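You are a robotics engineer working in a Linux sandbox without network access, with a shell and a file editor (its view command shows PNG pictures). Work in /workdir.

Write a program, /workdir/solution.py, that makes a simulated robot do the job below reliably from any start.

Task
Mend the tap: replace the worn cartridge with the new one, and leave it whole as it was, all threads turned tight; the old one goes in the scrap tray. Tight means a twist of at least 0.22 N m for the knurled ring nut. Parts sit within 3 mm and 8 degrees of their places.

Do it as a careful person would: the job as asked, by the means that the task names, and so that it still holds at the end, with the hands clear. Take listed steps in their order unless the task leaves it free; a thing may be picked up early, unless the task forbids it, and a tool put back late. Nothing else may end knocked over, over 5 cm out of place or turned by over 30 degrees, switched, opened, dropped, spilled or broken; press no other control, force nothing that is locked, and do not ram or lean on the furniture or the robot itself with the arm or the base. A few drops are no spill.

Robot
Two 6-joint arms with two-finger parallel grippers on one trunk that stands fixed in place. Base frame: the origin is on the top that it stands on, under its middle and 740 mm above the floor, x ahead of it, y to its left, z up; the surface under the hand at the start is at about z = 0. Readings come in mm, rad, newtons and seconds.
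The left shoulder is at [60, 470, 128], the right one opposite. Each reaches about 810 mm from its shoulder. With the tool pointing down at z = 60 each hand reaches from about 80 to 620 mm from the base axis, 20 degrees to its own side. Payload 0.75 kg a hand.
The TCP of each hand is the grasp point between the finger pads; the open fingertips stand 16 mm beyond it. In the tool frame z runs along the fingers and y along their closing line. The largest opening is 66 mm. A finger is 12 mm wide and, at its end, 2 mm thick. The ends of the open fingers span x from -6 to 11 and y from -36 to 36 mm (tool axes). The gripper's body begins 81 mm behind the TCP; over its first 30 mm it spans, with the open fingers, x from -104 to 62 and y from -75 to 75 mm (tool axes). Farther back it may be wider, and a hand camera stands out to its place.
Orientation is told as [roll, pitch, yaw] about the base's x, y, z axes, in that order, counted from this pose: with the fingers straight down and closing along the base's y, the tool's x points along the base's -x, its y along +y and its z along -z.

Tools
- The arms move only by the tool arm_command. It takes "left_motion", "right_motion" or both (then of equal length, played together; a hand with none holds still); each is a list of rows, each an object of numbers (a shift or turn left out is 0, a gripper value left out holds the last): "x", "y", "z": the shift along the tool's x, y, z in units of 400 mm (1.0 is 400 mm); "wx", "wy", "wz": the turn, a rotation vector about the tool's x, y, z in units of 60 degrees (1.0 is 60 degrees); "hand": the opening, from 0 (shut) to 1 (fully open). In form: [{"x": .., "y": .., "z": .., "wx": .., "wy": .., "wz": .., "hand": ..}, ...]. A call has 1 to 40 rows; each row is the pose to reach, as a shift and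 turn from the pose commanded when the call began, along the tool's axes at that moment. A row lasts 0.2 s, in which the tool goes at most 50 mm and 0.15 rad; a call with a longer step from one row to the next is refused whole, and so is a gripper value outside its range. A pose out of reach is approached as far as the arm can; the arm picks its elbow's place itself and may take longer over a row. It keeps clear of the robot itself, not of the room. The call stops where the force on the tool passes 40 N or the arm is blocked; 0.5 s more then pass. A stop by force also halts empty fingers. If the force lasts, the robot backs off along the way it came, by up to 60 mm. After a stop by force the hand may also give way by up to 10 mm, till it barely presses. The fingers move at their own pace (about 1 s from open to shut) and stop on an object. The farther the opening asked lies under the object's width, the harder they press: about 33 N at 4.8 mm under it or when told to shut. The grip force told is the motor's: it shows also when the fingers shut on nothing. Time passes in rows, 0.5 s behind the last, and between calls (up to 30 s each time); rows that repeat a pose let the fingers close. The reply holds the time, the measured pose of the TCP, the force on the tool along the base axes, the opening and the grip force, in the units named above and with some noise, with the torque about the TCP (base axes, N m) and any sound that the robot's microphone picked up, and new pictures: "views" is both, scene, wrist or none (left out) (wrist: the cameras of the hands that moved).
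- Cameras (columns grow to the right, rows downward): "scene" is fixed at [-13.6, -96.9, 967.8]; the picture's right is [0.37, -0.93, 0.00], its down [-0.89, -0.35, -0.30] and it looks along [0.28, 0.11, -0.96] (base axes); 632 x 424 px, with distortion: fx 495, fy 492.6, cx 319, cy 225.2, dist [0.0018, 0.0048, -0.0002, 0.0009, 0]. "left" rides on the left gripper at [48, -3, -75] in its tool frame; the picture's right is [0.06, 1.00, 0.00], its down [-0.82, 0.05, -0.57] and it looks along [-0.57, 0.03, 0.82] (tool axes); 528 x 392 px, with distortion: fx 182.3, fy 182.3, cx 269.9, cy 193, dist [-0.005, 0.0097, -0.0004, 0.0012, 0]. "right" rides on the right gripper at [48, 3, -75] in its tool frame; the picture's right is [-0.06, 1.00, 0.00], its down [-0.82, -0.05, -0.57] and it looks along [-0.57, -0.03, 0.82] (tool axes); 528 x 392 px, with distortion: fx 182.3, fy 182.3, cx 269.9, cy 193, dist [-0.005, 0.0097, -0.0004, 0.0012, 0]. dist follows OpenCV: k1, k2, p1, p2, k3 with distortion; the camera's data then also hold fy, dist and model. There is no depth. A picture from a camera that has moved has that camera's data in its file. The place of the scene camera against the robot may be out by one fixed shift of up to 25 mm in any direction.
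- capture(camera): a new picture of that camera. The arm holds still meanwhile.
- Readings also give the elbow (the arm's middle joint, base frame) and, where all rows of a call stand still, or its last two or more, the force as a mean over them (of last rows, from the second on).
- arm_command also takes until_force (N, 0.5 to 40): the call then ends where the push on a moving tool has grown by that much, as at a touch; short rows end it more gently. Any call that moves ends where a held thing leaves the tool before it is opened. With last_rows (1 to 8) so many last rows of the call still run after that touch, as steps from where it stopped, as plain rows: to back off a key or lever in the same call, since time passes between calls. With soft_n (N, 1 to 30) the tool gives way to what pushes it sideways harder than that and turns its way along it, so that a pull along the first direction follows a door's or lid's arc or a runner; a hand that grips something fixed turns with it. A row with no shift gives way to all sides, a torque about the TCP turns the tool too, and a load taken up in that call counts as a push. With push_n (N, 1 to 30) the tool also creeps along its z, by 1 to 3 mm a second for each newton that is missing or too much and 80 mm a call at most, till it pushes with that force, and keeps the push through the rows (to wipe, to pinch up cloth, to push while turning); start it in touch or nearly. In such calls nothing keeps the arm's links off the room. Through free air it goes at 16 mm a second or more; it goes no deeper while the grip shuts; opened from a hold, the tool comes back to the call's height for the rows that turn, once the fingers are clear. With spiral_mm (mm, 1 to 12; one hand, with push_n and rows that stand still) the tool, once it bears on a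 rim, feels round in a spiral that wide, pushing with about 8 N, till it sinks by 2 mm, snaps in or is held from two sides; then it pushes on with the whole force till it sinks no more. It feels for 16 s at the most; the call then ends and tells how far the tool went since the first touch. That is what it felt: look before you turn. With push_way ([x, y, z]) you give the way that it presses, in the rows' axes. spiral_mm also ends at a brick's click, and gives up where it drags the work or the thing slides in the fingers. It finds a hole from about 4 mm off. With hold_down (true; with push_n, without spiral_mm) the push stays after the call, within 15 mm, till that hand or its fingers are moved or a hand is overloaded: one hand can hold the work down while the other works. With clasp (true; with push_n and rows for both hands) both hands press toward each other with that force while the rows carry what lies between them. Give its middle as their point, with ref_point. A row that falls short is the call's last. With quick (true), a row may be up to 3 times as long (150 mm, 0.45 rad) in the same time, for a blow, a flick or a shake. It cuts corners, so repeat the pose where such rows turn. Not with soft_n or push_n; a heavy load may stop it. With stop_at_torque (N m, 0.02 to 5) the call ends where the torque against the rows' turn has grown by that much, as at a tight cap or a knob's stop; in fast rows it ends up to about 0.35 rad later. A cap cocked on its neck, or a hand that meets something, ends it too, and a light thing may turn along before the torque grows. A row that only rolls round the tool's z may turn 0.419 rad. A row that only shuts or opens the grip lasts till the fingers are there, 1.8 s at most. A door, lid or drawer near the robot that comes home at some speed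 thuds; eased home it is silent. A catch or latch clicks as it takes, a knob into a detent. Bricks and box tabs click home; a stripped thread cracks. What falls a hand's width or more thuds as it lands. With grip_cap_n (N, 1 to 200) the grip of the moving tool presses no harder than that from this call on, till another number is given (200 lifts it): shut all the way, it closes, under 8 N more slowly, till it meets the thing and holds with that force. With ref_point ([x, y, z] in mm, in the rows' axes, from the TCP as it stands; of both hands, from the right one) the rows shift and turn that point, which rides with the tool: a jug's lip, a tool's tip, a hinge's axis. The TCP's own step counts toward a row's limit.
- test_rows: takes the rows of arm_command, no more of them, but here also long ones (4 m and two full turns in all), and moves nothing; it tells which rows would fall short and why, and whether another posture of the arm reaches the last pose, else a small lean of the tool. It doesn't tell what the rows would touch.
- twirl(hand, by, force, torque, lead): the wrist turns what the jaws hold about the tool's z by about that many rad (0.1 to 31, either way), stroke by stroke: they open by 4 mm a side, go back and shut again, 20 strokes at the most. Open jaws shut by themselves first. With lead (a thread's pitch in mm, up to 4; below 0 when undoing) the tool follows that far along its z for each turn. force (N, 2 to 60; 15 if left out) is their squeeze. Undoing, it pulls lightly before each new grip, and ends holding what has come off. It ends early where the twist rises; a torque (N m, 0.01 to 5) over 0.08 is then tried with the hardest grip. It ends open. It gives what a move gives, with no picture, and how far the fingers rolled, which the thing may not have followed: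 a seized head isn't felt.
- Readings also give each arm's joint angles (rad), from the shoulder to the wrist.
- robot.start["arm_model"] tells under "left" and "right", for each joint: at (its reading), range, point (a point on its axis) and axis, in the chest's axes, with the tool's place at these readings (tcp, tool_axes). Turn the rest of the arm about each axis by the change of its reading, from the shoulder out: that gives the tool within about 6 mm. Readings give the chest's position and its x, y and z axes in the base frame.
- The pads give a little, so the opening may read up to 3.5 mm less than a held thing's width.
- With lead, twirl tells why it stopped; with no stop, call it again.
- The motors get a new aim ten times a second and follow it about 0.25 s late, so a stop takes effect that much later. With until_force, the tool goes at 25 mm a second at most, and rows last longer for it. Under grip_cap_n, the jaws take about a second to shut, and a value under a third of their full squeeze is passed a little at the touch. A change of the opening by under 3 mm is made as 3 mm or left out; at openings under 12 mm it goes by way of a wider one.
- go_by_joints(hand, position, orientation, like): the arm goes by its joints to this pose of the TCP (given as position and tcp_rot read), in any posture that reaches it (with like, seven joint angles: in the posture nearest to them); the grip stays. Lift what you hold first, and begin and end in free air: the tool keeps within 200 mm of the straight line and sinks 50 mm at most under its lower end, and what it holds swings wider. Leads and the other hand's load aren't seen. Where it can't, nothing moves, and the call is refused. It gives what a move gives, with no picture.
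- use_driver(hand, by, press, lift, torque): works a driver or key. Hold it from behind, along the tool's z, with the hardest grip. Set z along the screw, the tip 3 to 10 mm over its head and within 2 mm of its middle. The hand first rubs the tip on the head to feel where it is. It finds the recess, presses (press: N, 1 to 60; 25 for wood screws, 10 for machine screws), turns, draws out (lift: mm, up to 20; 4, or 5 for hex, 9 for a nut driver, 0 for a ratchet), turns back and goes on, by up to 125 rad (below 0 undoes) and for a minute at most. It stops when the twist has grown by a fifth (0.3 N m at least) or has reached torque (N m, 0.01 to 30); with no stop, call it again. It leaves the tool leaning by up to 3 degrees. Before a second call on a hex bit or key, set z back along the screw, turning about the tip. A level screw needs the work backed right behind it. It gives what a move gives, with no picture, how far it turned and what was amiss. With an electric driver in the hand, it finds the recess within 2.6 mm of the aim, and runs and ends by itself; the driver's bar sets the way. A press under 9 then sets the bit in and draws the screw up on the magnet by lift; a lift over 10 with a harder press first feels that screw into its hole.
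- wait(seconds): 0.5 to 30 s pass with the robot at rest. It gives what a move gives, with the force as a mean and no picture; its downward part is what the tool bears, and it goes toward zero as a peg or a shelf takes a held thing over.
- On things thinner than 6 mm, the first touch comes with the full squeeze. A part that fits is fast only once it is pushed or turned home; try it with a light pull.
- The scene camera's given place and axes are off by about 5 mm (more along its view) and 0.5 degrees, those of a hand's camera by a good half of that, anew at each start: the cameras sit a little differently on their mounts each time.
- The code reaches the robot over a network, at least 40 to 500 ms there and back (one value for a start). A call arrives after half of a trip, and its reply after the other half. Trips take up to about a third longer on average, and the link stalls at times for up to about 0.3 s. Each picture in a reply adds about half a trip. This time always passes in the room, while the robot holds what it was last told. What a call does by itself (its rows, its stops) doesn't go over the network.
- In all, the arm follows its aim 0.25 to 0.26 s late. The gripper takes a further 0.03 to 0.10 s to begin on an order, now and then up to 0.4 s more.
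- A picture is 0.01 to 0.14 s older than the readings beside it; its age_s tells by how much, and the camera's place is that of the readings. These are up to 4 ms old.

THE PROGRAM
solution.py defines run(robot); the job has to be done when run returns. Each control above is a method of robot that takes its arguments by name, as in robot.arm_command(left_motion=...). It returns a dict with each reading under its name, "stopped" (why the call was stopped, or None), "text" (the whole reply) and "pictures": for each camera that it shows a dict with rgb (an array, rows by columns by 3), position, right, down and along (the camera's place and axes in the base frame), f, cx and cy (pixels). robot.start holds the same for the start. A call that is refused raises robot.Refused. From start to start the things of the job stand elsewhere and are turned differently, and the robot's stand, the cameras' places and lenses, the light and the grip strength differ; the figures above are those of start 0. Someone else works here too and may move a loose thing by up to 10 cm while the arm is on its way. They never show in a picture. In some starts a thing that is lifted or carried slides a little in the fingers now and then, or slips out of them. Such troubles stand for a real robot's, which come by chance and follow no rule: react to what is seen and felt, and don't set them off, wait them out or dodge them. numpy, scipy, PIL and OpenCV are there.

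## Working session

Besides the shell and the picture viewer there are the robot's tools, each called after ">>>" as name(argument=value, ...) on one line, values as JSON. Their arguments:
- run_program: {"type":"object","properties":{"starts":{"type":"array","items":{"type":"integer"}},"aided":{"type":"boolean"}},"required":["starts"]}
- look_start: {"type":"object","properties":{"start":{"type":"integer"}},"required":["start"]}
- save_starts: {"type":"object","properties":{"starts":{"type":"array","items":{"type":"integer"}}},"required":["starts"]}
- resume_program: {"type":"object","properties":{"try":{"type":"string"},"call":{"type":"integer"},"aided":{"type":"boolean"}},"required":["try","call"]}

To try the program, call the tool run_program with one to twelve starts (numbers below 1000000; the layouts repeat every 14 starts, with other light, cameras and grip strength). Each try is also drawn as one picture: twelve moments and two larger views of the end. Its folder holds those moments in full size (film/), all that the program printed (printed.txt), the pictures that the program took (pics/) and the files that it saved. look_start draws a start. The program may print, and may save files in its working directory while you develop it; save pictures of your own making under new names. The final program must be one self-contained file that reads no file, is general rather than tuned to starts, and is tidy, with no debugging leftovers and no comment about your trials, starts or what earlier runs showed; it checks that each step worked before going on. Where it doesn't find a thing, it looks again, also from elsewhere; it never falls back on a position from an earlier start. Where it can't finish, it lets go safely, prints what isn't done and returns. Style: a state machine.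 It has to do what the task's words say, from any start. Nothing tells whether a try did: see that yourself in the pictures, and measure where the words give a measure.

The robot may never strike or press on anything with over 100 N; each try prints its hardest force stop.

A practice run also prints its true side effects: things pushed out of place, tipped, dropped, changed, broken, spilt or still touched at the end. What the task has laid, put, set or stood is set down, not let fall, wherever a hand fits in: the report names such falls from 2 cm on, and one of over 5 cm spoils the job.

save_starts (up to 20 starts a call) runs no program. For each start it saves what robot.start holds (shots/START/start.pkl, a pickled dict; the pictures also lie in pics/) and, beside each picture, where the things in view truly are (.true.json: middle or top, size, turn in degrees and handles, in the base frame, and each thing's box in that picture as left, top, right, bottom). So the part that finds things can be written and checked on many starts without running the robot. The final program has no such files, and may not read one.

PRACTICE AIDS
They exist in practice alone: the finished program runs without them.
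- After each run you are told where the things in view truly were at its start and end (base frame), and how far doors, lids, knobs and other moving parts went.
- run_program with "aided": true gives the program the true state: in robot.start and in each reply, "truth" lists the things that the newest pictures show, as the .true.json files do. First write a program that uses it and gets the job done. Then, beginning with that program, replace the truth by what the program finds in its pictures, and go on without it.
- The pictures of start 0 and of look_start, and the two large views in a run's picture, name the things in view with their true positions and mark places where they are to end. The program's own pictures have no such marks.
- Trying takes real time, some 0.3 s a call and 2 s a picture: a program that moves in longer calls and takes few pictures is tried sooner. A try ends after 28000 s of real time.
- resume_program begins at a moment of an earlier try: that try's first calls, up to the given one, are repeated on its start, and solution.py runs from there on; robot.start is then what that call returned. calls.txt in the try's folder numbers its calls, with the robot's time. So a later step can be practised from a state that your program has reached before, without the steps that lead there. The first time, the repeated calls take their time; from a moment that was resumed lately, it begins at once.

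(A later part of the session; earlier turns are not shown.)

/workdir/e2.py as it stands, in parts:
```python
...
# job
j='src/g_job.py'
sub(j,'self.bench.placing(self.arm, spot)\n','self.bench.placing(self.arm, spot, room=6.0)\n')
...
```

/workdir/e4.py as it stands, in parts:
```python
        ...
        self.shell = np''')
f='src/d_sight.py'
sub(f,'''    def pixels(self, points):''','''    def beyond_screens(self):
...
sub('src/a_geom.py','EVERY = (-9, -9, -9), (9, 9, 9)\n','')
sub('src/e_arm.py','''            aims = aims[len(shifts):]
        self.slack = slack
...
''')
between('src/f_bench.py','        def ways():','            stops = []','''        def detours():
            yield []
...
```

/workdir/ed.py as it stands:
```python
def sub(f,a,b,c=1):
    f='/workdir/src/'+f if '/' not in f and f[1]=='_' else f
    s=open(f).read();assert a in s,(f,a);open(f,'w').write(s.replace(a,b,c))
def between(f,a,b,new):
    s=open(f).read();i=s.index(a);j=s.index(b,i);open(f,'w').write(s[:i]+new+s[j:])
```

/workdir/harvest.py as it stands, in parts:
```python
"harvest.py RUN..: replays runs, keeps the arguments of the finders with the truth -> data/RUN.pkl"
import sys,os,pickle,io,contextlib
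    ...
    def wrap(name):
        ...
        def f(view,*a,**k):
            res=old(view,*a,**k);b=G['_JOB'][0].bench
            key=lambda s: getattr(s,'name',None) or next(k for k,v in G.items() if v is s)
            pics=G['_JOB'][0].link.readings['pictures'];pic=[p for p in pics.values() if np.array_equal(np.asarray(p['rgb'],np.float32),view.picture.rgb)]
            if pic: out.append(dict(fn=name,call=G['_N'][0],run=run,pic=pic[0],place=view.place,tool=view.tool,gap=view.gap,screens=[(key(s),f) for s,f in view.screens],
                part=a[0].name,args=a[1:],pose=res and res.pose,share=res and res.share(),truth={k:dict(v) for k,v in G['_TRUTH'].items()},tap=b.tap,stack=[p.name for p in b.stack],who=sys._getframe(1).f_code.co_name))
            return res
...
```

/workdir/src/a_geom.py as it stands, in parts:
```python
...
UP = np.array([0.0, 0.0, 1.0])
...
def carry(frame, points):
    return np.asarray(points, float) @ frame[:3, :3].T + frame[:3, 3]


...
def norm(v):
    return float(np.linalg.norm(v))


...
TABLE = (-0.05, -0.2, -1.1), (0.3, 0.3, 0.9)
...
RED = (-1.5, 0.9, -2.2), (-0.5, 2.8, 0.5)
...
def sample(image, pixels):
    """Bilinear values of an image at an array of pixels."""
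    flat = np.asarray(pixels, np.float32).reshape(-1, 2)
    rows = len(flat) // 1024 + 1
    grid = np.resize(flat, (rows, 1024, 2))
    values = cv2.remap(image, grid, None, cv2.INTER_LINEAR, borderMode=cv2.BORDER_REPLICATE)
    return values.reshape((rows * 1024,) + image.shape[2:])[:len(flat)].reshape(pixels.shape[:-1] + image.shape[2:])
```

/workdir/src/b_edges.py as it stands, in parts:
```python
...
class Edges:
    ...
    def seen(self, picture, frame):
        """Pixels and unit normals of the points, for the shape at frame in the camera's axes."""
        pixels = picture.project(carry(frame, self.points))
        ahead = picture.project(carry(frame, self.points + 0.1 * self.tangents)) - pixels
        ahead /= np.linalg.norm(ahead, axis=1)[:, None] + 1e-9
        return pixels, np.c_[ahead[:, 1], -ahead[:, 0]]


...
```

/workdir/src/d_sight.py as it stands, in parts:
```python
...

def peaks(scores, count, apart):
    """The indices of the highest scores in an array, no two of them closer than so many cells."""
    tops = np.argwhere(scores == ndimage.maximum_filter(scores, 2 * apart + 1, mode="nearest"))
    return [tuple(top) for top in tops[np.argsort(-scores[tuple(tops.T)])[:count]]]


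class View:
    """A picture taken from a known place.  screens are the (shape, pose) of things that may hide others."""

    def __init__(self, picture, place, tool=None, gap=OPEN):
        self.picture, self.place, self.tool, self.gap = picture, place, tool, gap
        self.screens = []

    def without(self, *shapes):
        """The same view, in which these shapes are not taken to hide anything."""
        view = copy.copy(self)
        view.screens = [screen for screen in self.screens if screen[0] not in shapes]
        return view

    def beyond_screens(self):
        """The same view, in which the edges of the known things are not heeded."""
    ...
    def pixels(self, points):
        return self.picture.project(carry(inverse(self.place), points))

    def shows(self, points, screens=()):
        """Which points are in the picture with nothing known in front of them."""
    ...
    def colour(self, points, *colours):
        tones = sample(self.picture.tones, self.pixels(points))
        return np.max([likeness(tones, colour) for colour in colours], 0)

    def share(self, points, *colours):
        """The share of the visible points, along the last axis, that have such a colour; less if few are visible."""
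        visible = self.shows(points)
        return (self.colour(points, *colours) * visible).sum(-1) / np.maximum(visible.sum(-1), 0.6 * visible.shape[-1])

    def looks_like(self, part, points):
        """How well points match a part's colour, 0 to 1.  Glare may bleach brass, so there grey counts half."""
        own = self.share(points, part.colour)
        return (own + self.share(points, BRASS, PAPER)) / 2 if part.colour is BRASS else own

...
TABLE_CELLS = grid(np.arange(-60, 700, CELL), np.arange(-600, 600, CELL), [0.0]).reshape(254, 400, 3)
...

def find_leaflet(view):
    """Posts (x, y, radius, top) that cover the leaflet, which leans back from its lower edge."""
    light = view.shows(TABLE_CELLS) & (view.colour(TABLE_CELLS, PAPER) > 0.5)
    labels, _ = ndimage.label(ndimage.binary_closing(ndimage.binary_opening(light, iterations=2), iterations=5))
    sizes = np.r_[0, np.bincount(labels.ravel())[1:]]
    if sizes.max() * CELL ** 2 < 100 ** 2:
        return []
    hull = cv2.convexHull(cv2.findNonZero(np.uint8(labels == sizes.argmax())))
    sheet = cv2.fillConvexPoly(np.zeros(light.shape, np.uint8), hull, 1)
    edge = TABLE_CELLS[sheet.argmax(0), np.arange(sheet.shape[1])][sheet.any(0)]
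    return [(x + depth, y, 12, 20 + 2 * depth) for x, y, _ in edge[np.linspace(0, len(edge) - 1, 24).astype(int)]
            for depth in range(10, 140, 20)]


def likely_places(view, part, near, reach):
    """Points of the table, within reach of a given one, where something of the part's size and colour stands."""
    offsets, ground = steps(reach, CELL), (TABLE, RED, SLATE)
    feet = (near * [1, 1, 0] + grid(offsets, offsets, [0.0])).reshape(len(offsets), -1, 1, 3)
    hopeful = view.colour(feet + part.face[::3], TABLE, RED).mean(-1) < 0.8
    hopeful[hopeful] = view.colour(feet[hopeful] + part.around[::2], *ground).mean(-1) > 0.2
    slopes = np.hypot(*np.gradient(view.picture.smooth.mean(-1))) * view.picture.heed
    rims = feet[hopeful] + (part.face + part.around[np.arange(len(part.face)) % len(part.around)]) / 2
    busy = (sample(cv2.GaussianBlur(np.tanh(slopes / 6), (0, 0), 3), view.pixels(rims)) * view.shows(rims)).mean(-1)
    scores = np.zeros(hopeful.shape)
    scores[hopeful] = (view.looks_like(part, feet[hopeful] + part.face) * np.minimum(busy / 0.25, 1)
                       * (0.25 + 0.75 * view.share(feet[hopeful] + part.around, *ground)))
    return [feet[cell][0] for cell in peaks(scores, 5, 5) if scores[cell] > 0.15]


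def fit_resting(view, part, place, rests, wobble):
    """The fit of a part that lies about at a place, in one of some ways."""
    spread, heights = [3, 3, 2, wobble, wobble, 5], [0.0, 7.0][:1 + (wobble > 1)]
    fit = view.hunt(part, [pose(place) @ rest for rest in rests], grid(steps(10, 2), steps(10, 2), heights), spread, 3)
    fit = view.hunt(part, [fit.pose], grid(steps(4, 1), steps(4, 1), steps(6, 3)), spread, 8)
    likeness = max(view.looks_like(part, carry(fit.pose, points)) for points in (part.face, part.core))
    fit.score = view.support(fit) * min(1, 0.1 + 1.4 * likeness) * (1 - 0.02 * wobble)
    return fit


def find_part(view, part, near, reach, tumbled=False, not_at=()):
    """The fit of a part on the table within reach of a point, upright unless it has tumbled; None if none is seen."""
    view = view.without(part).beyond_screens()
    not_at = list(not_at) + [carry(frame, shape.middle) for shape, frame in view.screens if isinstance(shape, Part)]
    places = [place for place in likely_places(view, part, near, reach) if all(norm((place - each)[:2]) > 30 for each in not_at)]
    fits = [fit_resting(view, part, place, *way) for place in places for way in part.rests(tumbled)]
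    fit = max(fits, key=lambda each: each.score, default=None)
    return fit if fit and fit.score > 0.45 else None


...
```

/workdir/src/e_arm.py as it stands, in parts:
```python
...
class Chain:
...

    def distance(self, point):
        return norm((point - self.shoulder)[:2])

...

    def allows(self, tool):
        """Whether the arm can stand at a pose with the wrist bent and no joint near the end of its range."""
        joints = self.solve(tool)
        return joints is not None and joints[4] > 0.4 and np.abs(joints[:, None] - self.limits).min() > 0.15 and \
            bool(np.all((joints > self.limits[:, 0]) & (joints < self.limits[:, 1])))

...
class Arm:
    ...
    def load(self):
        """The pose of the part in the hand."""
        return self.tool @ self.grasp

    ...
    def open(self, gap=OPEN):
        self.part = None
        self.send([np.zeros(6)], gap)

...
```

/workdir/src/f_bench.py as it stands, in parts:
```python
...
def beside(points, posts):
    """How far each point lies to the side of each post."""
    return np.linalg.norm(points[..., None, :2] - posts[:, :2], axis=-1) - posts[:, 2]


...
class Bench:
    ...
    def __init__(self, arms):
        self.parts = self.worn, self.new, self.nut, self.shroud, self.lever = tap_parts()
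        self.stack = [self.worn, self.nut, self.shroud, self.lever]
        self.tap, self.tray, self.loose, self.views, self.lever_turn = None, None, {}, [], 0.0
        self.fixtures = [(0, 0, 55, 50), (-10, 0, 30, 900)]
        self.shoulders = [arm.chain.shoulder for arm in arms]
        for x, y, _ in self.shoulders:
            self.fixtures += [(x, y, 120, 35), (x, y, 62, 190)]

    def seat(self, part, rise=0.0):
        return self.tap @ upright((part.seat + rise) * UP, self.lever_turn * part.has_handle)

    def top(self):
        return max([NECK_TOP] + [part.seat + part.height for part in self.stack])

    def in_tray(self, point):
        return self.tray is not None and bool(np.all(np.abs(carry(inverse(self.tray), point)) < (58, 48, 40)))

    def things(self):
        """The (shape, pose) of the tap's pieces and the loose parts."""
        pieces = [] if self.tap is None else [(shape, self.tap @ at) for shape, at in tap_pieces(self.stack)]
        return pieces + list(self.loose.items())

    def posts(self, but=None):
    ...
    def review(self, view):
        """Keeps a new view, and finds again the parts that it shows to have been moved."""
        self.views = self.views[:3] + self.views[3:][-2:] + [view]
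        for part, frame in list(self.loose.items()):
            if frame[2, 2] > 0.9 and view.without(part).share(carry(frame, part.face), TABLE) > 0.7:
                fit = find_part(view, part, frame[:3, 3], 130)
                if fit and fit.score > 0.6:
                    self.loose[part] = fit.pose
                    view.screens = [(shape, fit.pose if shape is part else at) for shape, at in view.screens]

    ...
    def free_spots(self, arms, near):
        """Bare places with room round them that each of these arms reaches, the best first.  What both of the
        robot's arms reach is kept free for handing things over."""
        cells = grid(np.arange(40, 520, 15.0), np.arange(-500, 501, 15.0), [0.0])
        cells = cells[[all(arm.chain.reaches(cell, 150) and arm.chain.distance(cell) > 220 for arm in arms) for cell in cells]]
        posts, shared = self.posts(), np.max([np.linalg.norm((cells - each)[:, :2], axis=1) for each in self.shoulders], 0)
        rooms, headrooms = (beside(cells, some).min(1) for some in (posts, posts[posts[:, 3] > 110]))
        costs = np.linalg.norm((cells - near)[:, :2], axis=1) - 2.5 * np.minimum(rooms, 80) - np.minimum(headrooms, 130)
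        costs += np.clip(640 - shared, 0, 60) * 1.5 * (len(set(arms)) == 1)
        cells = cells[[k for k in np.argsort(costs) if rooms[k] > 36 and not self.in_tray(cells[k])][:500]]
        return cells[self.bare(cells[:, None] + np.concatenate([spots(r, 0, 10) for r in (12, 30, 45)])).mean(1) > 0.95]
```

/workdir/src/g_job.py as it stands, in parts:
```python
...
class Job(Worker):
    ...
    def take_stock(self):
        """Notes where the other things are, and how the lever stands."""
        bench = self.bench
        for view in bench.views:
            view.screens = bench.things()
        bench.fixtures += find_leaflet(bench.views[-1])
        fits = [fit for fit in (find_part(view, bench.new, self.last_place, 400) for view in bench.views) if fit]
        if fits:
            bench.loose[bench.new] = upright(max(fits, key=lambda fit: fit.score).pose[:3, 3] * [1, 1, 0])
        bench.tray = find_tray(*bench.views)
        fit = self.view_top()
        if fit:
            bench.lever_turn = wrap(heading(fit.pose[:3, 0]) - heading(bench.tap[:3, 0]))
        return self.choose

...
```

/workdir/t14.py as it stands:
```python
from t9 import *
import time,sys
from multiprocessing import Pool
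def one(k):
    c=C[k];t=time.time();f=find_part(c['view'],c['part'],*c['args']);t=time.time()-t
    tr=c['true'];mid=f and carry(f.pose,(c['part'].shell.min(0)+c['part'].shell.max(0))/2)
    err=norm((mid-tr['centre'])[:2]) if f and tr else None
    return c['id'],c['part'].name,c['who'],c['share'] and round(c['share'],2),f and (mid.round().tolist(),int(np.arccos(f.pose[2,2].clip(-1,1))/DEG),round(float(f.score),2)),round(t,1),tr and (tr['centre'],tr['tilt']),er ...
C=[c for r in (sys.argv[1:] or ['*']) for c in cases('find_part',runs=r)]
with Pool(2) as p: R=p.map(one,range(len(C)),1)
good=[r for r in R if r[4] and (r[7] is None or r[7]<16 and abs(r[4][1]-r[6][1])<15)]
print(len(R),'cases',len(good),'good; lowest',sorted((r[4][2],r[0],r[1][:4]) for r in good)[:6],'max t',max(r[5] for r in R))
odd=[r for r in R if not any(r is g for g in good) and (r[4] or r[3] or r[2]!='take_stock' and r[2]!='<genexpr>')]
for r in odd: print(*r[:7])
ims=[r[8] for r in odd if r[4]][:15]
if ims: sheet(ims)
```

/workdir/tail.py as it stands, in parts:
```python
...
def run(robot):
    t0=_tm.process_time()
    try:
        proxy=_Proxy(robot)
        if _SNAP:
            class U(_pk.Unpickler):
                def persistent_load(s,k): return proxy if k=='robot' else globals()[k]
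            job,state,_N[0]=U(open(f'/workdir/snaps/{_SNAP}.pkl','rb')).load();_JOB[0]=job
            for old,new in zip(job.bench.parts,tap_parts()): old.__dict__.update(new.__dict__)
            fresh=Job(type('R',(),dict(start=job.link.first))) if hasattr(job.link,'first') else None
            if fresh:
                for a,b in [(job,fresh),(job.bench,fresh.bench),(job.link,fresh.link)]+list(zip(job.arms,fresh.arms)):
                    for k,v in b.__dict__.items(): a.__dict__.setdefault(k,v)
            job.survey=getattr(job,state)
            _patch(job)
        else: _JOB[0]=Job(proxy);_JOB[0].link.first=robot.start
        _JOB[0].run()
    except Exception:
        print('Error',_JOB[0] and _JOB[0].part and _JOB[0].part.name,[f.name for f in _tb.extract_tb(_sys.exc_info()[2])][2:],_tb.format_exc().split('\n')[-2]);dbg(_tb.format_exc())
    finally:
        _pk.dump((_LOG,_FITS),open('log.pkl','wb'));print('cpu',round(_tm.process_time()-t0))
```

```bash
cd /workdir && cat > e5.py <<'E'
from ed import *
f='src/d_sight.py'
between(f,'def peaks(','class View','''def peaks(scores, count, spacing):
    """The cells with the highest scores in an array, no two of them closer than so many cells."""
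    scores, tops = scores.copy(), []
    for _ in range(count):
        tops.append(np.unravel_index(scores.argmax(), scores.shape))
        scores[tuple(slice(max(k - spacing, 0), k + spacing + 1) for k in tops[-1])] = 0
    return tops


''')
between(f,'def find_leaflet(','    light =','''def find_leaflet(view):
    """Points along the lower edge of the leaflet, from which it leans back."""
''')
between(f,'        return []\n    hull','def fit_resting(','''        return []
    hull = cv2.convexHull(cv2.findNonZero(np.uint8(labels == sizes.argmax())))
    sheet = cv2.fillConvexPoly(np.zeros(light.shape, np.uint8), hull, 1)
    edge = TABLE_CELLS[sheet.argmax(0), np.arange(sheet.shape[1])][sheet.any(0)]
    return edge[np.linspace(0, len(edge) - 1, 24).astype(int)]


def cells_near(point, reach):
    return np.linalg.norm((TABLE_CELLS - point)[..., :2], axis=-1) < reach


def likely_places(view, part, cells):
    """The places, among some cells of the table, where something of the part's size and colour stands out."""
    cells = cells.copy()
    cells[cells] = view.colour(TABLE_CELLS[cells][:, None] + part.face[::3], TABLE, RED).mean(-1) < 0.8
    feet, scores = TABLE_CELLS[cells][:, None], np.zeros(cells.shape)
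    slopes = np.hypot(*np.gradient(view.picture.smooth.mean(-1))) * view.picture.heed
    rims = feet + 0.8 * part.around * [1, 1, 0] + part.around * UP
    busy = (sample(cv2.GaussianBlur(np.tanh(slopes / 6), (0, 0), 3), view.pixels(rims)) * view.shows(rims)).mean(-1)
    free = view.share(feet + part.around, TABLE, RED)
    scores[cells] = view.looks_like(part, feet + part.face) * np.minimum(busy / 0.4, 1) * (0.3 + 0.7 * free)
    scores = ndimage.gaussian_filter(scores, 1)
    return [TABLE_CELLS[cell] for cell in peaks(scores, 4, 6) if scores[cell] > 0.1]


''')
between(f,'def find_part(','    fits = [fit_resting','''def find_part(view, part, cells, tumbled):
    """The fit of a part on some cells of the table, upright unless it has tumbled; None if none is seen."""
    view = view.without(part).beyond_screens()
    places = likely_places(view, part, cells)
''')
a='src/e_arm.py'
between(a,'    def distance(self','    def allows(','''    def distance(self, points):
        return np.linalg.norm((points - self.shoulder)[..., :2], axis=-1)

    def ceiling(self, points):
        """The greatest height of the TCP over points with the fingers down and the elbow still bent."""
        return self.shoulder[2] - self.hand_length + np.sqrt(np.maximum((self.span - 12) ** 2 - self.distance(points) ** 2, 0))

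    def reaches(self, points, height):
        return (self.distance(points) > 140) & (self.ceiling(points) > height)

''')
b='src/f_bench.py'
sub(b,'''            self.fixtures += [(x, y, 120, 35), (x, y, 62, 190)]
''','''            self.fixtures += [(x, y, 120, 35), (x, y, 62, 190)]
        self.open = np.any([arm.chain.reaches(TABLE_CELLS, 100) for arm in arms], 0)
        self.open &= beside(TABLE_CELLS, np.array(self.fixtures)).min(-1) > 10

    def note_leaflet(self, edge):
        for x, y, _ in edge:
            self.fixtures += [(x + depth, y, 12, 20 + 2 * depth) for depth in range(10, 140, 20)]
            self.open &= (TABLE_CELLS[..., 0] < x) | (np.abs(TABLE_CELLS[..., 1] - y) > 12)

    def find(self, view, part, near, reach, tumbled=False, not_at=()):
        """The fit of a part on the open table within reach of a point, but not where another thing stands."""
        cells = self.open & cells_near(near, reach) & ~cells_near(self.tap[:3, 3], 36)
        for place in list(not_at) + [carry(frame, other.middle) for other, frame in self.loose.items() if other is not part]:
            cells &= ~cells_near(place, 30)
        return find_part(view, part, cells, tumbled)
''')
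sub(b,'find_part(view, part, frame[:3, 3], 130)','self.find(view, part, frame[:3, 3], 130)')
sub(b,'cells[[all(arm.chain.reaches(cell, 150) and arm.chain.distance(cell) > 220 for arm in arms) for cell in cells]]','cells[np.all([arm.chain.reaches(cells, 150) & (arm.chain.distance(cells) > 220) for arm in arms], 0)]')
j='src/g_job.py'
s=open(j).read().replace('find_part(','bench.find(').replace('bench.fixtures += find_leaflet(bench.views[-1])','bench.note_leaflet(find_leaflet(bench.views[-1]))');open(j,'w').write(s)
# dev helpers
sub('harvest.py',"tap=b.tap,","tap=b.tap,fixtures=list(b.fixtures),")
sub('tail.py',"            job.survey=getattr(job,state)\n","""            for x,y,r,top in job.bench.fixtures:
                if r==12 and top==40: job.bench.open&=(TABLE_CELLS[...,0]<x-10)|(np.abs(TABLE_CELLS[...,1]-y)>12)
            job.survey=getattr(job,state)
""")
sub('t14.py',"f=find_part(c['view'],c['part'],*c['args'])","f=refind(c)")
E
python3 e5.py; cat >> t9.py <<'E'
def refind(c):
    a=c['args'];v=c['view']
    if a[0].ndim==2: return find_part(v,c['part'],*a)
    cells=np.any([(lambda d:(d>140)&(d<600))(np.linalg.norm(TABLE_CELLS[...,:2]-(60,y),axis=-1)) for y in(470,-470)],0)&cells_near(a[0],a[1])&~cells_near(c['tap'][:3,3],36)
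    for x,y,r,top in c['fixtures']:
        if r==12 and top==40: cells&=(TABLE_CELLS[...,0]<x-10)|(np.abs(TABLE_CELLS[...,1]-y)>12)
        elif r!=12: cells&=~cells_near(np.array([x,y,0]),r+10)
    for s,f in v.screens:
        if isinstance(s,Part) and s is not c['part'] and f[2,3]<40: cells&=~cells_near(carry(f,s.middle),30)
    return find_part(v,c['part'],cells,len(a)>2 and a[2])
E
./build.sh; python3 lint.py; (python3 harvest.py 025_start1 025_start2 025_start5 023_start3 024_start6 020_start0 & python3 harvest.py 025_start7 025_start8 025_start10 023_start6 023_start5 020_start4 026_start6; wait) >/dev/null; python3 - <<'E'
import pickle
d=pickle.load(open('data/023_start5.pkl','rb'));pickle.dump([c for c in d if c['call']<176],open('data/023_start5.pkl','wb'))
E
OMP_NUM_THREADS=1 python3 t14.py | cut -c1-200
```

```text
undefined self in top
undefined part in top
1960 lines; longest 139
104 cases 84 good; lowest [(0.63, '025_start10 153', 'ring'), (0.64, '023_start3 125', 'worn'), (0.66, '025_start10 119', 'worn'), (0.66, '026_start6 187', 'ring'), (0.68, '025_start5 165', 'ring'), (
020_start0 315 shroud search 0.68 ([419.0, -224.0, 45.0], 48, 0.57) 6.9 ([213.0, 35.0, 123.0], 36)
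020_start0 318 shroud fetch None ([253.0, 103.0, 29.0], 94, 0.66) 4.4 ([213.0, 35.0, 123.0], 36)
020_start0 321 shroud search 0.81 ([420.0, -222.0, 44.0], 48, 0.55) 5.8 ([213.0, 35.0, 123.0], 36)
020_start0 323 shroud fetch None None 4.9 ([213.0, 35.0, 123.0], 36)
020_start0 325 shroud search 0.54 ([420.0, -222.0, 43.0], 46, 0.51) 6.3 ([213.0, 35.0, 123.0], 36)
020_start0 328 shroud review None None 0.7 ([212.0, 34.0, 123.0], 37)
020_start0 328 shroud fetch None None 0.7 ([212.0, 34.0, 123.0], 37)
020_start0 332 shroud search None ([428.0, -203.0, 46.0], 131, 0.82) 7.4 ([212.0, 34.0, 123.0], 37)
020_start0 335 shroud search None ([259.0, 24.0, 42.0], 95, 0.51) 6.2 ([212.0, 34.0, 123.0], 37)
020_start0 338 shroud search None ([440.0, -185.0, 39.0], 133, 0.46) 5.4 ([212.0, 34.0, 123.0], 37)
020_start0 341 shroud search 0.65 ([345.0, -349.0, 39.0], 94, 0.46) 4.7 ([212.0, 34.0, 123.0], 37)
020_start0 344 shroud fetch None ([179.0, 52.0, 45.0], 107, 0.82) 4.3 ([212.0, 34.0, 123.0], 37)
020_start0 346 shroud search 0.96 ([185.0, 7.0, 26.0], 79, 0.5) 6.3 ([212.0, 34.0, 123.0], 37)
025_start10 221 shroud review None None 0.8 ([161.0, -187.0, 21.0], 0)
025_start10 221 shroud fetch None None 0.8 ([161.0, -187.0, 21.0], 0)
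025_start7 116 ring nut search None ([449.0, -50.0, 34.0], 91, 0.55) 7.4 ([216.0, -48.0, 110.0], 11)
025_start7 119 ring nut search 0.62 None 6.5 ([216.0, -48.0, 110.0], 11)
026_start6 190 ring nut search 0.7 ([382.0, -189.0, 13.0], 1, 0.76) 6.8 ([374.0, -186.0, 27.0], 131)
026_start6 192 ring nut search 0.84 None 0.1 ([374.0, -186.0, 27.0], 131)
026_start6 194 ring nut fetch 0.69 None 4.2 ([374.0, -186.0, 27.0], 131)
```

View /workdir/v/a.png

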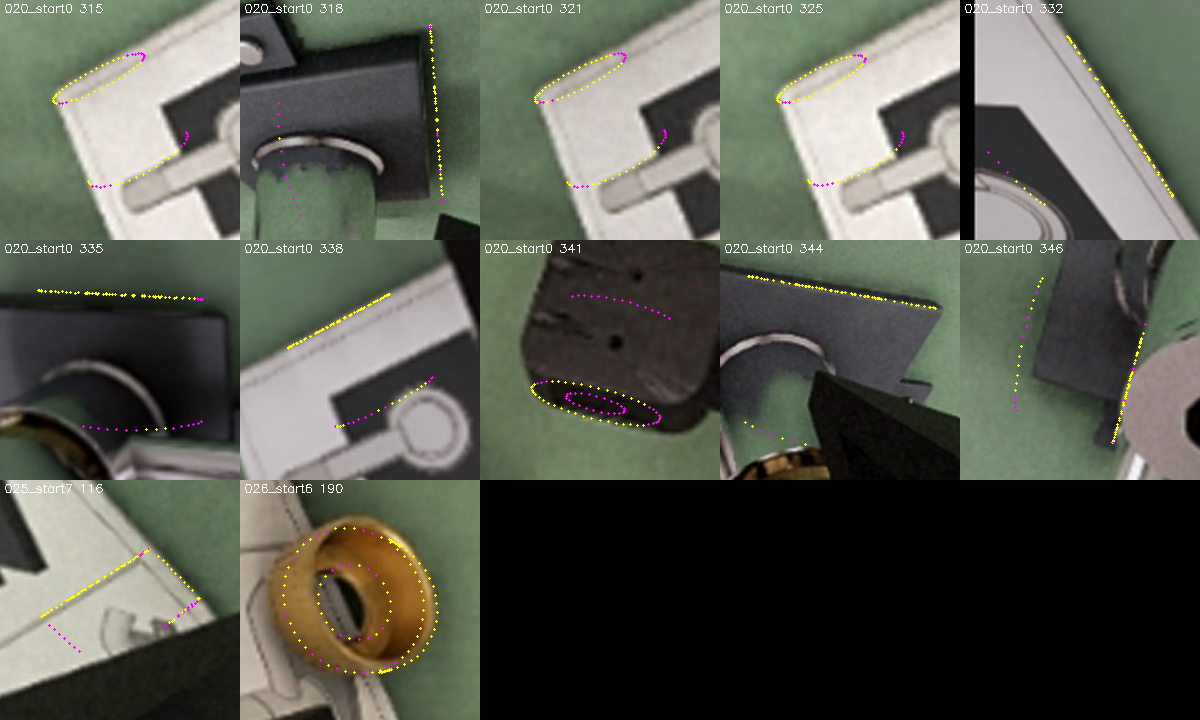

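```bash
cd /workdir && ls && wc -l src/*.py && cat build.sh && cat mk.sh
```

```text
__pycache__
an1.py
an2.py
an3.py
an4.py
ba0.py
ba1.pkl
ba1.py
ba2.py
ba3.py
ba4.py
build.sh
cal_all.pkl
data
dev.py
drop.py
e1.py
e2.py
e3.py
e4.py
e5.py
ed.py
ev.sh
fing.py
harvest.py
jid.py
jid2.py
jid3.py
lib.py
lint.py
mk.sh
mont.py
old_g_job.py.txt
p.py
pic.py
pics
redo.py
replay.py
runs
shots
snap.py
snaps
solution.py
src
src_025
st.sh
start0
t1.py
t10.py
t11.py
t12.py
t13.py
t14.py
t15.py
t2.py
t3.py
t4.py
t5.py
t6.py
t7.py
t8.py
t9.py
tail.py
tl.sh
v
zoom.py
  175 src/a_geom.py
  200 src/b_edges.py
  115 src/c_shapes.py
  256 src/d_sight.py
  303 src/e_arm.py
  307 src/f_bench.py
  603 src/g_job.py
 1959 total
#!/bin/bash
# build.sh [final | SNAP [patch.py]]
cd /workdir
if [ "$1" = final ]; then cat src/*.py > solution.py; else cat src/*.py tail.py > solution.py; fi
if [ -n "$1" -a "$1" != final ]; then echo "_SNAP='$1'" >> solution.py; fi
if [ -n "$2" ]; then cat $2 >> solution.py; fi
python3 -m py_compile solution.py
#!/bin/bash
# mk.sh SNAP "settings"
(echo "$2"; cat drop.py) > p.py; ./build.sh $1 p.py
```

```bash
cd /workdir && cat src/a_*.py src/b_*.py
```

```text
"""Replace the cartridge of a mixer tap with a two-armed robot.

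The hand cameras do the measuring: edges of known shapes (the fingers, the tap's foot plate, the round
parts) are fitted to the pictures, which tells how far the arm's readings are from the truth and where
things are.  A state machine takes the tap apart, swaps the cartridge and builds the tap up again, and
checks every step by sight and by feel.  Lengths are in mm, angles in rad, poses are 4 x 4 matrices.
"""
import copy
from collections import Counter
from contextlib import suppress
from itertools import chain, islice

import cv2
import numpy as np
from scipy import ndimage
from scipy.optimize import least_squares
from scipy.spatial.transform import Rotation

DEG = np.pi / 180
UP = np.array([0.0, 0.0, 1.0])
FINGERS_DOWN = np.diag([-1.0, 1.0, -1.0])
FIRM_PUSH = 30      # N, for the push fits
PITCH = 1.5         # of the ring nut's thread
TWIST = 0.42        # N m, read at the wrist: what makes the nut tight, the joint's friction and a margin
LEAST_TWIST = 0.34  # N m, enough where the fingers slide before that


# ---------------------------------------------------------------- geometry

def turn(vector):
    return cv2.Rodrigues(np.asarray(vector, float))[0]


def turn_of(matrix):
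    return Rotation.from_matrix(matrix).as_rotvec()


def pose(position=(0, 0, 0), rotation=None):
    out = np.eye(4)
    out[:3, 3] = position
    if rotation is not None:
        out[:3, :3] = rotation
    return out


def nudge(x):
    """The pose made of a shift x[:3] and a rotation vector x[3:]."""
    return pose(x[:3], turn(x[3:]))


def gap_between(start, goal):
    """The shift and turn, along the outer axes, that take one pose to the other."""
    return np.r_[goal[:3, 3] - start[:3, 3], turn_of(goal[:3, :3] @ start[:3, :3].T)]


def apart(one, other):
    """How far two poses are from each other, a turn of one degree counting as one mm."""
    return norm(gap_between(one, other) / np.repeat([1, DEG], 3))


def moved(start, x):
    """The pose after a shift and a turn about its own origin, along the outer axes."""
    return pose(start[:3, 3] + x[:3], turn(x[3:]) @ start[:3, :3])


def carry(frame, points):
    return np.asarray(points, float) @ frame[:3, :3].T + frame[:3, 3]


def inverse(frame):
    return pose(-frame[:3, :3].T @ frame[:3, 3], frame[:3, :3].T)


def norm(v):
    return float(np.linalg.norm(v))


def wrap(angle):
    return (angle + np.pi) % (2 * np.pi) - np.pi


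def heading(v):
    return float(np.arctan2(v[1], v[0]))


def along(angle):
    return np.array([np.cos(angle), np.sin(angle), 0.0])


def upright(position, yaw=0.0):
    return pose(position, turn(yaw * UP))


def level_with(frame, onto):
    """A pose at the origin of onto and with its z, turned as little as can be from that of frame."""
    return pose(onto[:3, 3], turn(np.cross(frame[:3, 2], onto[:3, 2])) @ frame[:3, :3])


def hand_down(position, yaw):
    """A tool pose with the fingers straight down and the camera looking towards yaw."""
    return pose(position, turn(yaw * UP) @ FINGERS_DOWN)


def yaw_of_hand(tool):
    return heading(-tool[:3, 0])


def lean_of(frame):
    return float(np.arccos(np.clip(abs(frame[2, 2]), 0, 1)))


# ---------------------------------------------------------------- pictures

def tones_of(rgb):
    """Greenness, warmth and brightness of each pixel on a log scale, counted from those of the green table."""
    red, green, blue = np.log(cv2.GaussianBlur(rgb, (0, 0), 0.9) + 6).transpose(2, 0, 1)
    tones = np.dstack([green - (red + blue) / 2, red - blue, (red + green + blue) / 3])
    some = tones[::3, ::3].reshape(-1, 3)
    some = some[(some[:, 2] > 3.4) & (np.abs(some[:, 1]) < 0.5) & (some[:, 0] > 0.1)]
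    return tones - (np.median(some, 0) if len(some) > 300 else np.float32([0.2, 0.05, 4.8]))


def likeness(tones, colour):
    """How well tones match a colour given as the lowest and highest tones that it has: 0 to 1."""
    low, high = np.float32(colour)
    return np.exp(-((np.maximum(np.maximum(low - tones, tones - high), 0) / np.float32([0.05, 0.12, 0.2])) ** 2).sum(-1))


TABLE = (-0.05, -0.2, -1.1), (0.3, 0.3, 0.9)
SLATE = (-0.3, -0.3, -1.5), (-0.15, 0.2, 0.4)
CHROME = (-0.4, -0.3, -2.0), (-0.15, 0.4, 1.5)
BRASS = (-0.35, 0.22, -1.8), (0.5, 2.2, 1.2)
BROWN = (-0.35, 0.05, -1.8), (-0.13, 0.8, 0.9)
BLUE = (-0.6, -2.5, -2.2), (0.1, -0.7, 0.5)
PAPER = (-0.45, -0.3, -0.1), (-0.1, 0.5, 1.5)
RED = (-1.5, 0.9, -2.2), (-0.5, 2.8, 0.5)


class Picture:
    """One camera picture, its lens and its stated place."""

    def __init__(self, data):
        self.rgb = np.asarray(data["rgb"], np.float32)
        self.height, self.width = self.rgb.shape[:2]
        self.focal = np.array([data["f"], data.get("fy", data["f"])], float)
        self.centre = np.array([data["cx"], data["cy"]], float) - 0.5
        self.dist = np.asarray(data.get("dist", np.zeros(5)), float)
        u, _, vt = np.linalg.svd(np.array([data["right"], data["down"], data["along"]], float).T)
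        self.place = pose(data["position"], u @ vt)
        self.smooth = cv2.GaussianBlur(self.rgb, (0, 0), 0.6)
        self.tones, self.heed = tones_of(self.rgb), None

    def project(self, points):
        """Pixels of points given in the camera's frame."""
        z = np.maximum(points[..., 2], 1.0)
        x, y = np.clip(points[..., 0] / z, -3, 3), np.clip(points[..., 1] / z, -3, 3)
        k1, k2, p1, p2, k3 = self.dist
        r2 = x * x + y * y
        radial = 1 + r2 * (k1 + r2 * (k2 + r2 * k3))
        u = x * radial + 2 * p1 * x * y + p2 * (r2 + 2 * x * x)
        v = y * radial + 2 * p2 * x * y + p1 * (r2 + 2 * y * y)
        return np.stack([u, v], -1) * self.focal + self.centre

    def holds(self, pixels, margin=2):
        u, v = pixels[..., 0], pixels[..., 1]
        return (u > margin) & (v > margin) & (u < self.width - 1 - margin) & (v < self.height - 1 - margin)


def sample(image, pixels):
    """Bilinear values of an image at an array of pixels."""
    flat = np.asarray(pixels, np.float32).reshape(-1, 2)
    rows = len(flat) // 1024 + 1
    grid = np.resize(flat, (rows, 1024, 2))
    values = cv2.remap(image, grid, None, cv2.INTER_LINEAR, borderMode=cv2.BORDER_REPLICATE)
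    return values.reshape((rows * 1024,) + image.shape[2:])[:len(flat)].reshape(pixels.shape[:-1] + image.shape[2:])


# ---------------------------------------------------------------- fitting edges

ANY = (0.0, 0.0, 0.0)
BRIGHTER = (0.3, 0.5, 0.2)
GREENER = (-1.0, 2.0, -1.0)


class Edges:
    """Points on the edges of a shape, each with its direction and the colour change that is expected
    on crossing it from left to right in the picture's sense (ANY if that is not known)."""

    def __init__(self, points, tangents, change=ANY, label=0):
        self.points = np.asarray(points, float).reshape(-1, 3)
        self.tangents = np.array(np.broadcast_to(tangents, self.points.shape), float)
        self.change = np.array(np.broadcast_to(change, self.points.shape), float)
        self.label = np.array(np.broadcast_to(label, len(self.points)))

    def __add__(self, other):
        return Edges(*(np.concatenate([getattr(self, key), getattr(other, key)])
                       for key in ("points", "tangents", "change", "label")))

    def __getitem__(self, keep):
        return Edges(self.points[keep], self.tangents[keep], self.change[keep], self.label[keep])

    def __len__(self):
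        return len(self.points)

    def seen(self, picture, frame):
        """Pixels and unit normals of the points, for the shape at frame in the camera's axes."""
        pixels = picture.project(carry(frame, self.points))
        ahead = picture.project(carry(frame, self.points + 0.1 * self.tangents)) - pixels
        ahead /= np.linalg.norm(ahead, axis=1)[:, None] + 1e-9
        return pixels, np.c_[ahead[:, 1], -ahead[:, 0]]


def line(a, b, count, change=ANY, label=0, span=(0.06, 0.94)):
    a, b = np.asarray(a, float), np.asarray(b, float)
    return Edges(a + np.linspace(*span, count)[:, None] * (b - a), (b - a) / norm(b - a), change, label)


def ring(radius, z, count=48, change=ANY, label=0):
    a = np.linspace(0, 2 * np.pi, count, endpoint=False)
    return Edges(np.c_[radius * np.cos(a), radius * np.sin(a), np.full(count, z)],
                 np.c_[np.sin(a), -np.cos(a), np.zeros(count)], change, label)


def hidden(points, eye, solids):
    """Which points are hidden from the eye, or nearly, by upright cylinders (x, y, radius, bottom, top)."""
    out = np.zeros(len(points), bool)
    way = eye - points
    rise = np.where(np.abs(way[:, 2]) < 1e-6, 1e-6, way[:, 2])
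    length = np.linalg.norm(way, axis=1)
    for x, y, radius, bottom, top in solids:
        flat = points[:, :2] - (x, y)
        a, b = (bottom + 0.8 - points[:, 2]) / rise, (top - 0.8 - points[:, 2]) / rise
        first, last = np.maximum(np.minimum(a, b), 0), np.minimum(np.maximum(a, b), 1)
        t = np.clip(-(flat * way[:, :2]).sum(1) / ((way[:, :2] ** 2).sum(1) + 1e-9), first, last)
        margin = np.clip(0.06 * t * length - 1.5, -0.8, 2.5)
        out |= (last > first) & (np.linalg.norm(flat + t[:, None] * way[:, :2], axis=1) < radius + margin)
    return out


def contrast(picture, pixels, normals, change, half=0.6):
    """How strongly the picture changes across the edge points, in the way that is expected."""
    step = sample(picture.smooth, pixels + half * normals) - sample(picture.smooth, pixels - half * normals)
    strength = np.where(change.any(-1), (step * change).sum(-1), np.sqrt((step ** 2).mean(-1)))
    return strength if picture.heed is None else strength * sample(picture.heed, pixels)


def find_edges(picture, pixels, normals, change, reach):
    """The offset along each normal to the best edge within reach, and that edge's strength."""
    offsets = np.arange(-reach - 1, reach + 1.01, 0.25)
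    profile = contrast(picture, pixels[:, None] + normals[:, None] * offsets[:, None], normals[:, None],
                       change[:, None])
    peak = np.zeros_like(profile, bool)
    peak[:, 1:-1] = (profile[:, 1:-1] >= profile[:, :-2]) & (profile[:, 1:-1] >= profile[:, 2:])
    merit = np.where(peak & (np.abs(offsets) <= reach), profile, 0) * np.exp(-0.7 * (offsets / reach) ** 2)
    best = merit.argmax(1)
    strength = np.where(merit.max(1) > 0, profile[np.arange(len(best)), best], 0)
    weight = np.maximum(profile - 0.7 * strength[:, None], 0) * (np.abs(offsets - offsets[best][:, None]) <= 1)
    return (weight * offsets).sum(1) / (weight.sum(1) + 1e-9), strength


class Fit:
    """The result of fit_edges: the pose and, for each label, the share of points that lie on an edge."""

    def __init__(self, frame, x, edges, good):
        self.frame, self.x, self.edges, self.good = frame, x, edges, good

    def share(self, *labels):
        chosen = np.isin(self.edges.label, labels) if labels else np.ones(len(self.good), bool)
        return float(self.good[chosen].mean()) if chosen.sum() >= 5 else 0.0

    def count(self, *labels):
        return int((self.good & np.isin(self.edges.label, labels)).sum())


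def fit_edges(picture, frame_of, edges_of, spread, x=None, reaches=(4, 2.5, 1.5, 1.5), faint=3.0):
    """Finds the parameters x at which the shape's edges lie on the picture's.

    frame_of(x) is the shape's pose in the camera's axes, edges_of(pose) are its edges in view, and
    spread tells how far from zero each parameter is expected to be."""
    spread = np.asarray(spread, float)
    x = np.zeros(len(spread)) if x is None else np.array(x, float)
    for reach in reaches:
        edges = edges_of(frame_of(x))
        if len(edges) < 8:
            return Fit(frame_of(x), x, edges, np.zeros(len(edges), bool))
        pixels, normals = edges.seen(picture, frame_of(x))
        offset, strength = find_edges(picture, pixels, normals, edges.change, reach)
        targets = pixels + normals * offset[:, None]
        trust = np.clip(strength / faint - 1, 0, 1)

        def misses(y):
            return ((picture.project(carry(frame_of(y), edges.points)) - targets) * normals).sum(1)

        for width in (reach, reach / 2, reach / 3):
            miss = misses(x)
            slope = np.array([misses(x + 1e-3 * step) - miss for step in np.diag(spread)]).T / 1e-3
            weight = trust / (1 + (miss / width) ** 2) ** 2 / 0.7 ** 2
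            x -= spread * np.linalg.solve(slope.T * weight @ slope + np.eye(len(x)),
                                          slope.T @ (weight * miss) + x / spread)
    return Fit(frame_of(x), x, edges, (trust > 0.3) & (np.abs(misses(x)) < 0.9))


def merits(picture, edges, frames, half=1.5, enough=25.0):
    """How well the edges match the picture at each of many poses."""
    frames = np.asarray(frames)
    axes = frames[:, :3, :3].transpose(0, 2, 1)
    points = edges.points @ axes + frames[:, None, :3, 3]
    pixels = picture.project(points)
    ahead = picture.project(points + 0.1 * edges.tangents @ axes) - pixels
    ahead /= np.linalg.norm(ahead, axis=-1, keepdims=True) + 1e-9
    normals = np.stack([ahead[..., 1], -ahead[..., 0]], -1)
    values = contrast(picture, pixels, normals, edges.change[None], half)
    return (np.tanh(values / enough) * picture.holds(pixels)).mean(1)


def grid(*axes):
    return np.stack(np.meshgrid(*axes, indexing="ij"), -1).reshape(-1, len(axes))


def steps(limit, size):
    return np.arange(-round(limit / size), round(limit / size) + 1) * size


def shifted(frame, shifts):
    """Many copies of a pose, shifted along the outer axes."""
    frames = np.repeat(frame[None], len(shifts), 0)
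    frames[:, :3, 3] += shifts
    return frames


# ---------------------------------------------------------------- the fingers

OPEN = 66.0
# Corners of a finger's outline in the tool frame; y counts outwards from the gripping face.
FINGER = np.array([[22.9, 13.6, -39.7], [8.9, 0.0, 15.1], [-1.4, 0.0, 15.2], [-13.3, 0.0, -56.3]])


def finger_corners(gap, side):
    return (FINGER + [0, gap / 2, 0]) * [1, side, 1]


def finger_edges(gap):
    edges = None
    for side in (-1, 1):
        outer, tip_near, tip_far, root = finger_corners(gap, side)
        change = -side * np.array(BRIGHTER)
        for piece in (line(outer, tip_near, 20, change, span=(0.2, 0.95)),
                      line(tip_near, tip_far, 5, change, span=(0.25, 0.75)),
                      line(tip_far, root, 30, change, span=(0.03, 0.8))):
            edges = piece if edges is None else edges + piece
    return edges


def fit_mount(picture, stated, gap):
    """The camera's true pose on the hand, from the outline of the open fingers; None if it isn't seen."""
    edges = finger_edges(gap)
    shifts = grid(steps(9, 1.5), steps(9, 1.5), steps(14, 2))
    frames = shifted(inverse(stated), -shifts @ stated[:3, :3])
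    start = shifts[merits(picture, edges, frames, 3.0).argmax()]
    fit = fit_edges(picture, lambda x: inverse(moved(stated, x)), lambda frame: edges,
                    [3, 3, 5] + [0.4 * DEG] * 3, np.r_[start, 0, 0, 0], (6, 4, 2.5, 1.5))
    return inverse(fit.frame) if fit.share() > 0.75 else None


def behind_fingers(picture, mount, gap, pixels, margin=3):
    """Which pixels the fingers cover, or lie too close to them."""
    out = np.zeros(len(pixels), bool)
    for side in (-1, 1):
        corners = picture.project(carry(inverse(mount), finger_corners(gap, side)))
        inside = np.ones(len(pixels), bool)
        for a, b in zip(corners, corners[1:]):
            normal = np.array([b[1] - a[1], a[0] - b[0]]) / norm(b - a)
            inside &= -side * (pixels - a) @ normal < margin
        out |= inside
    return out
```

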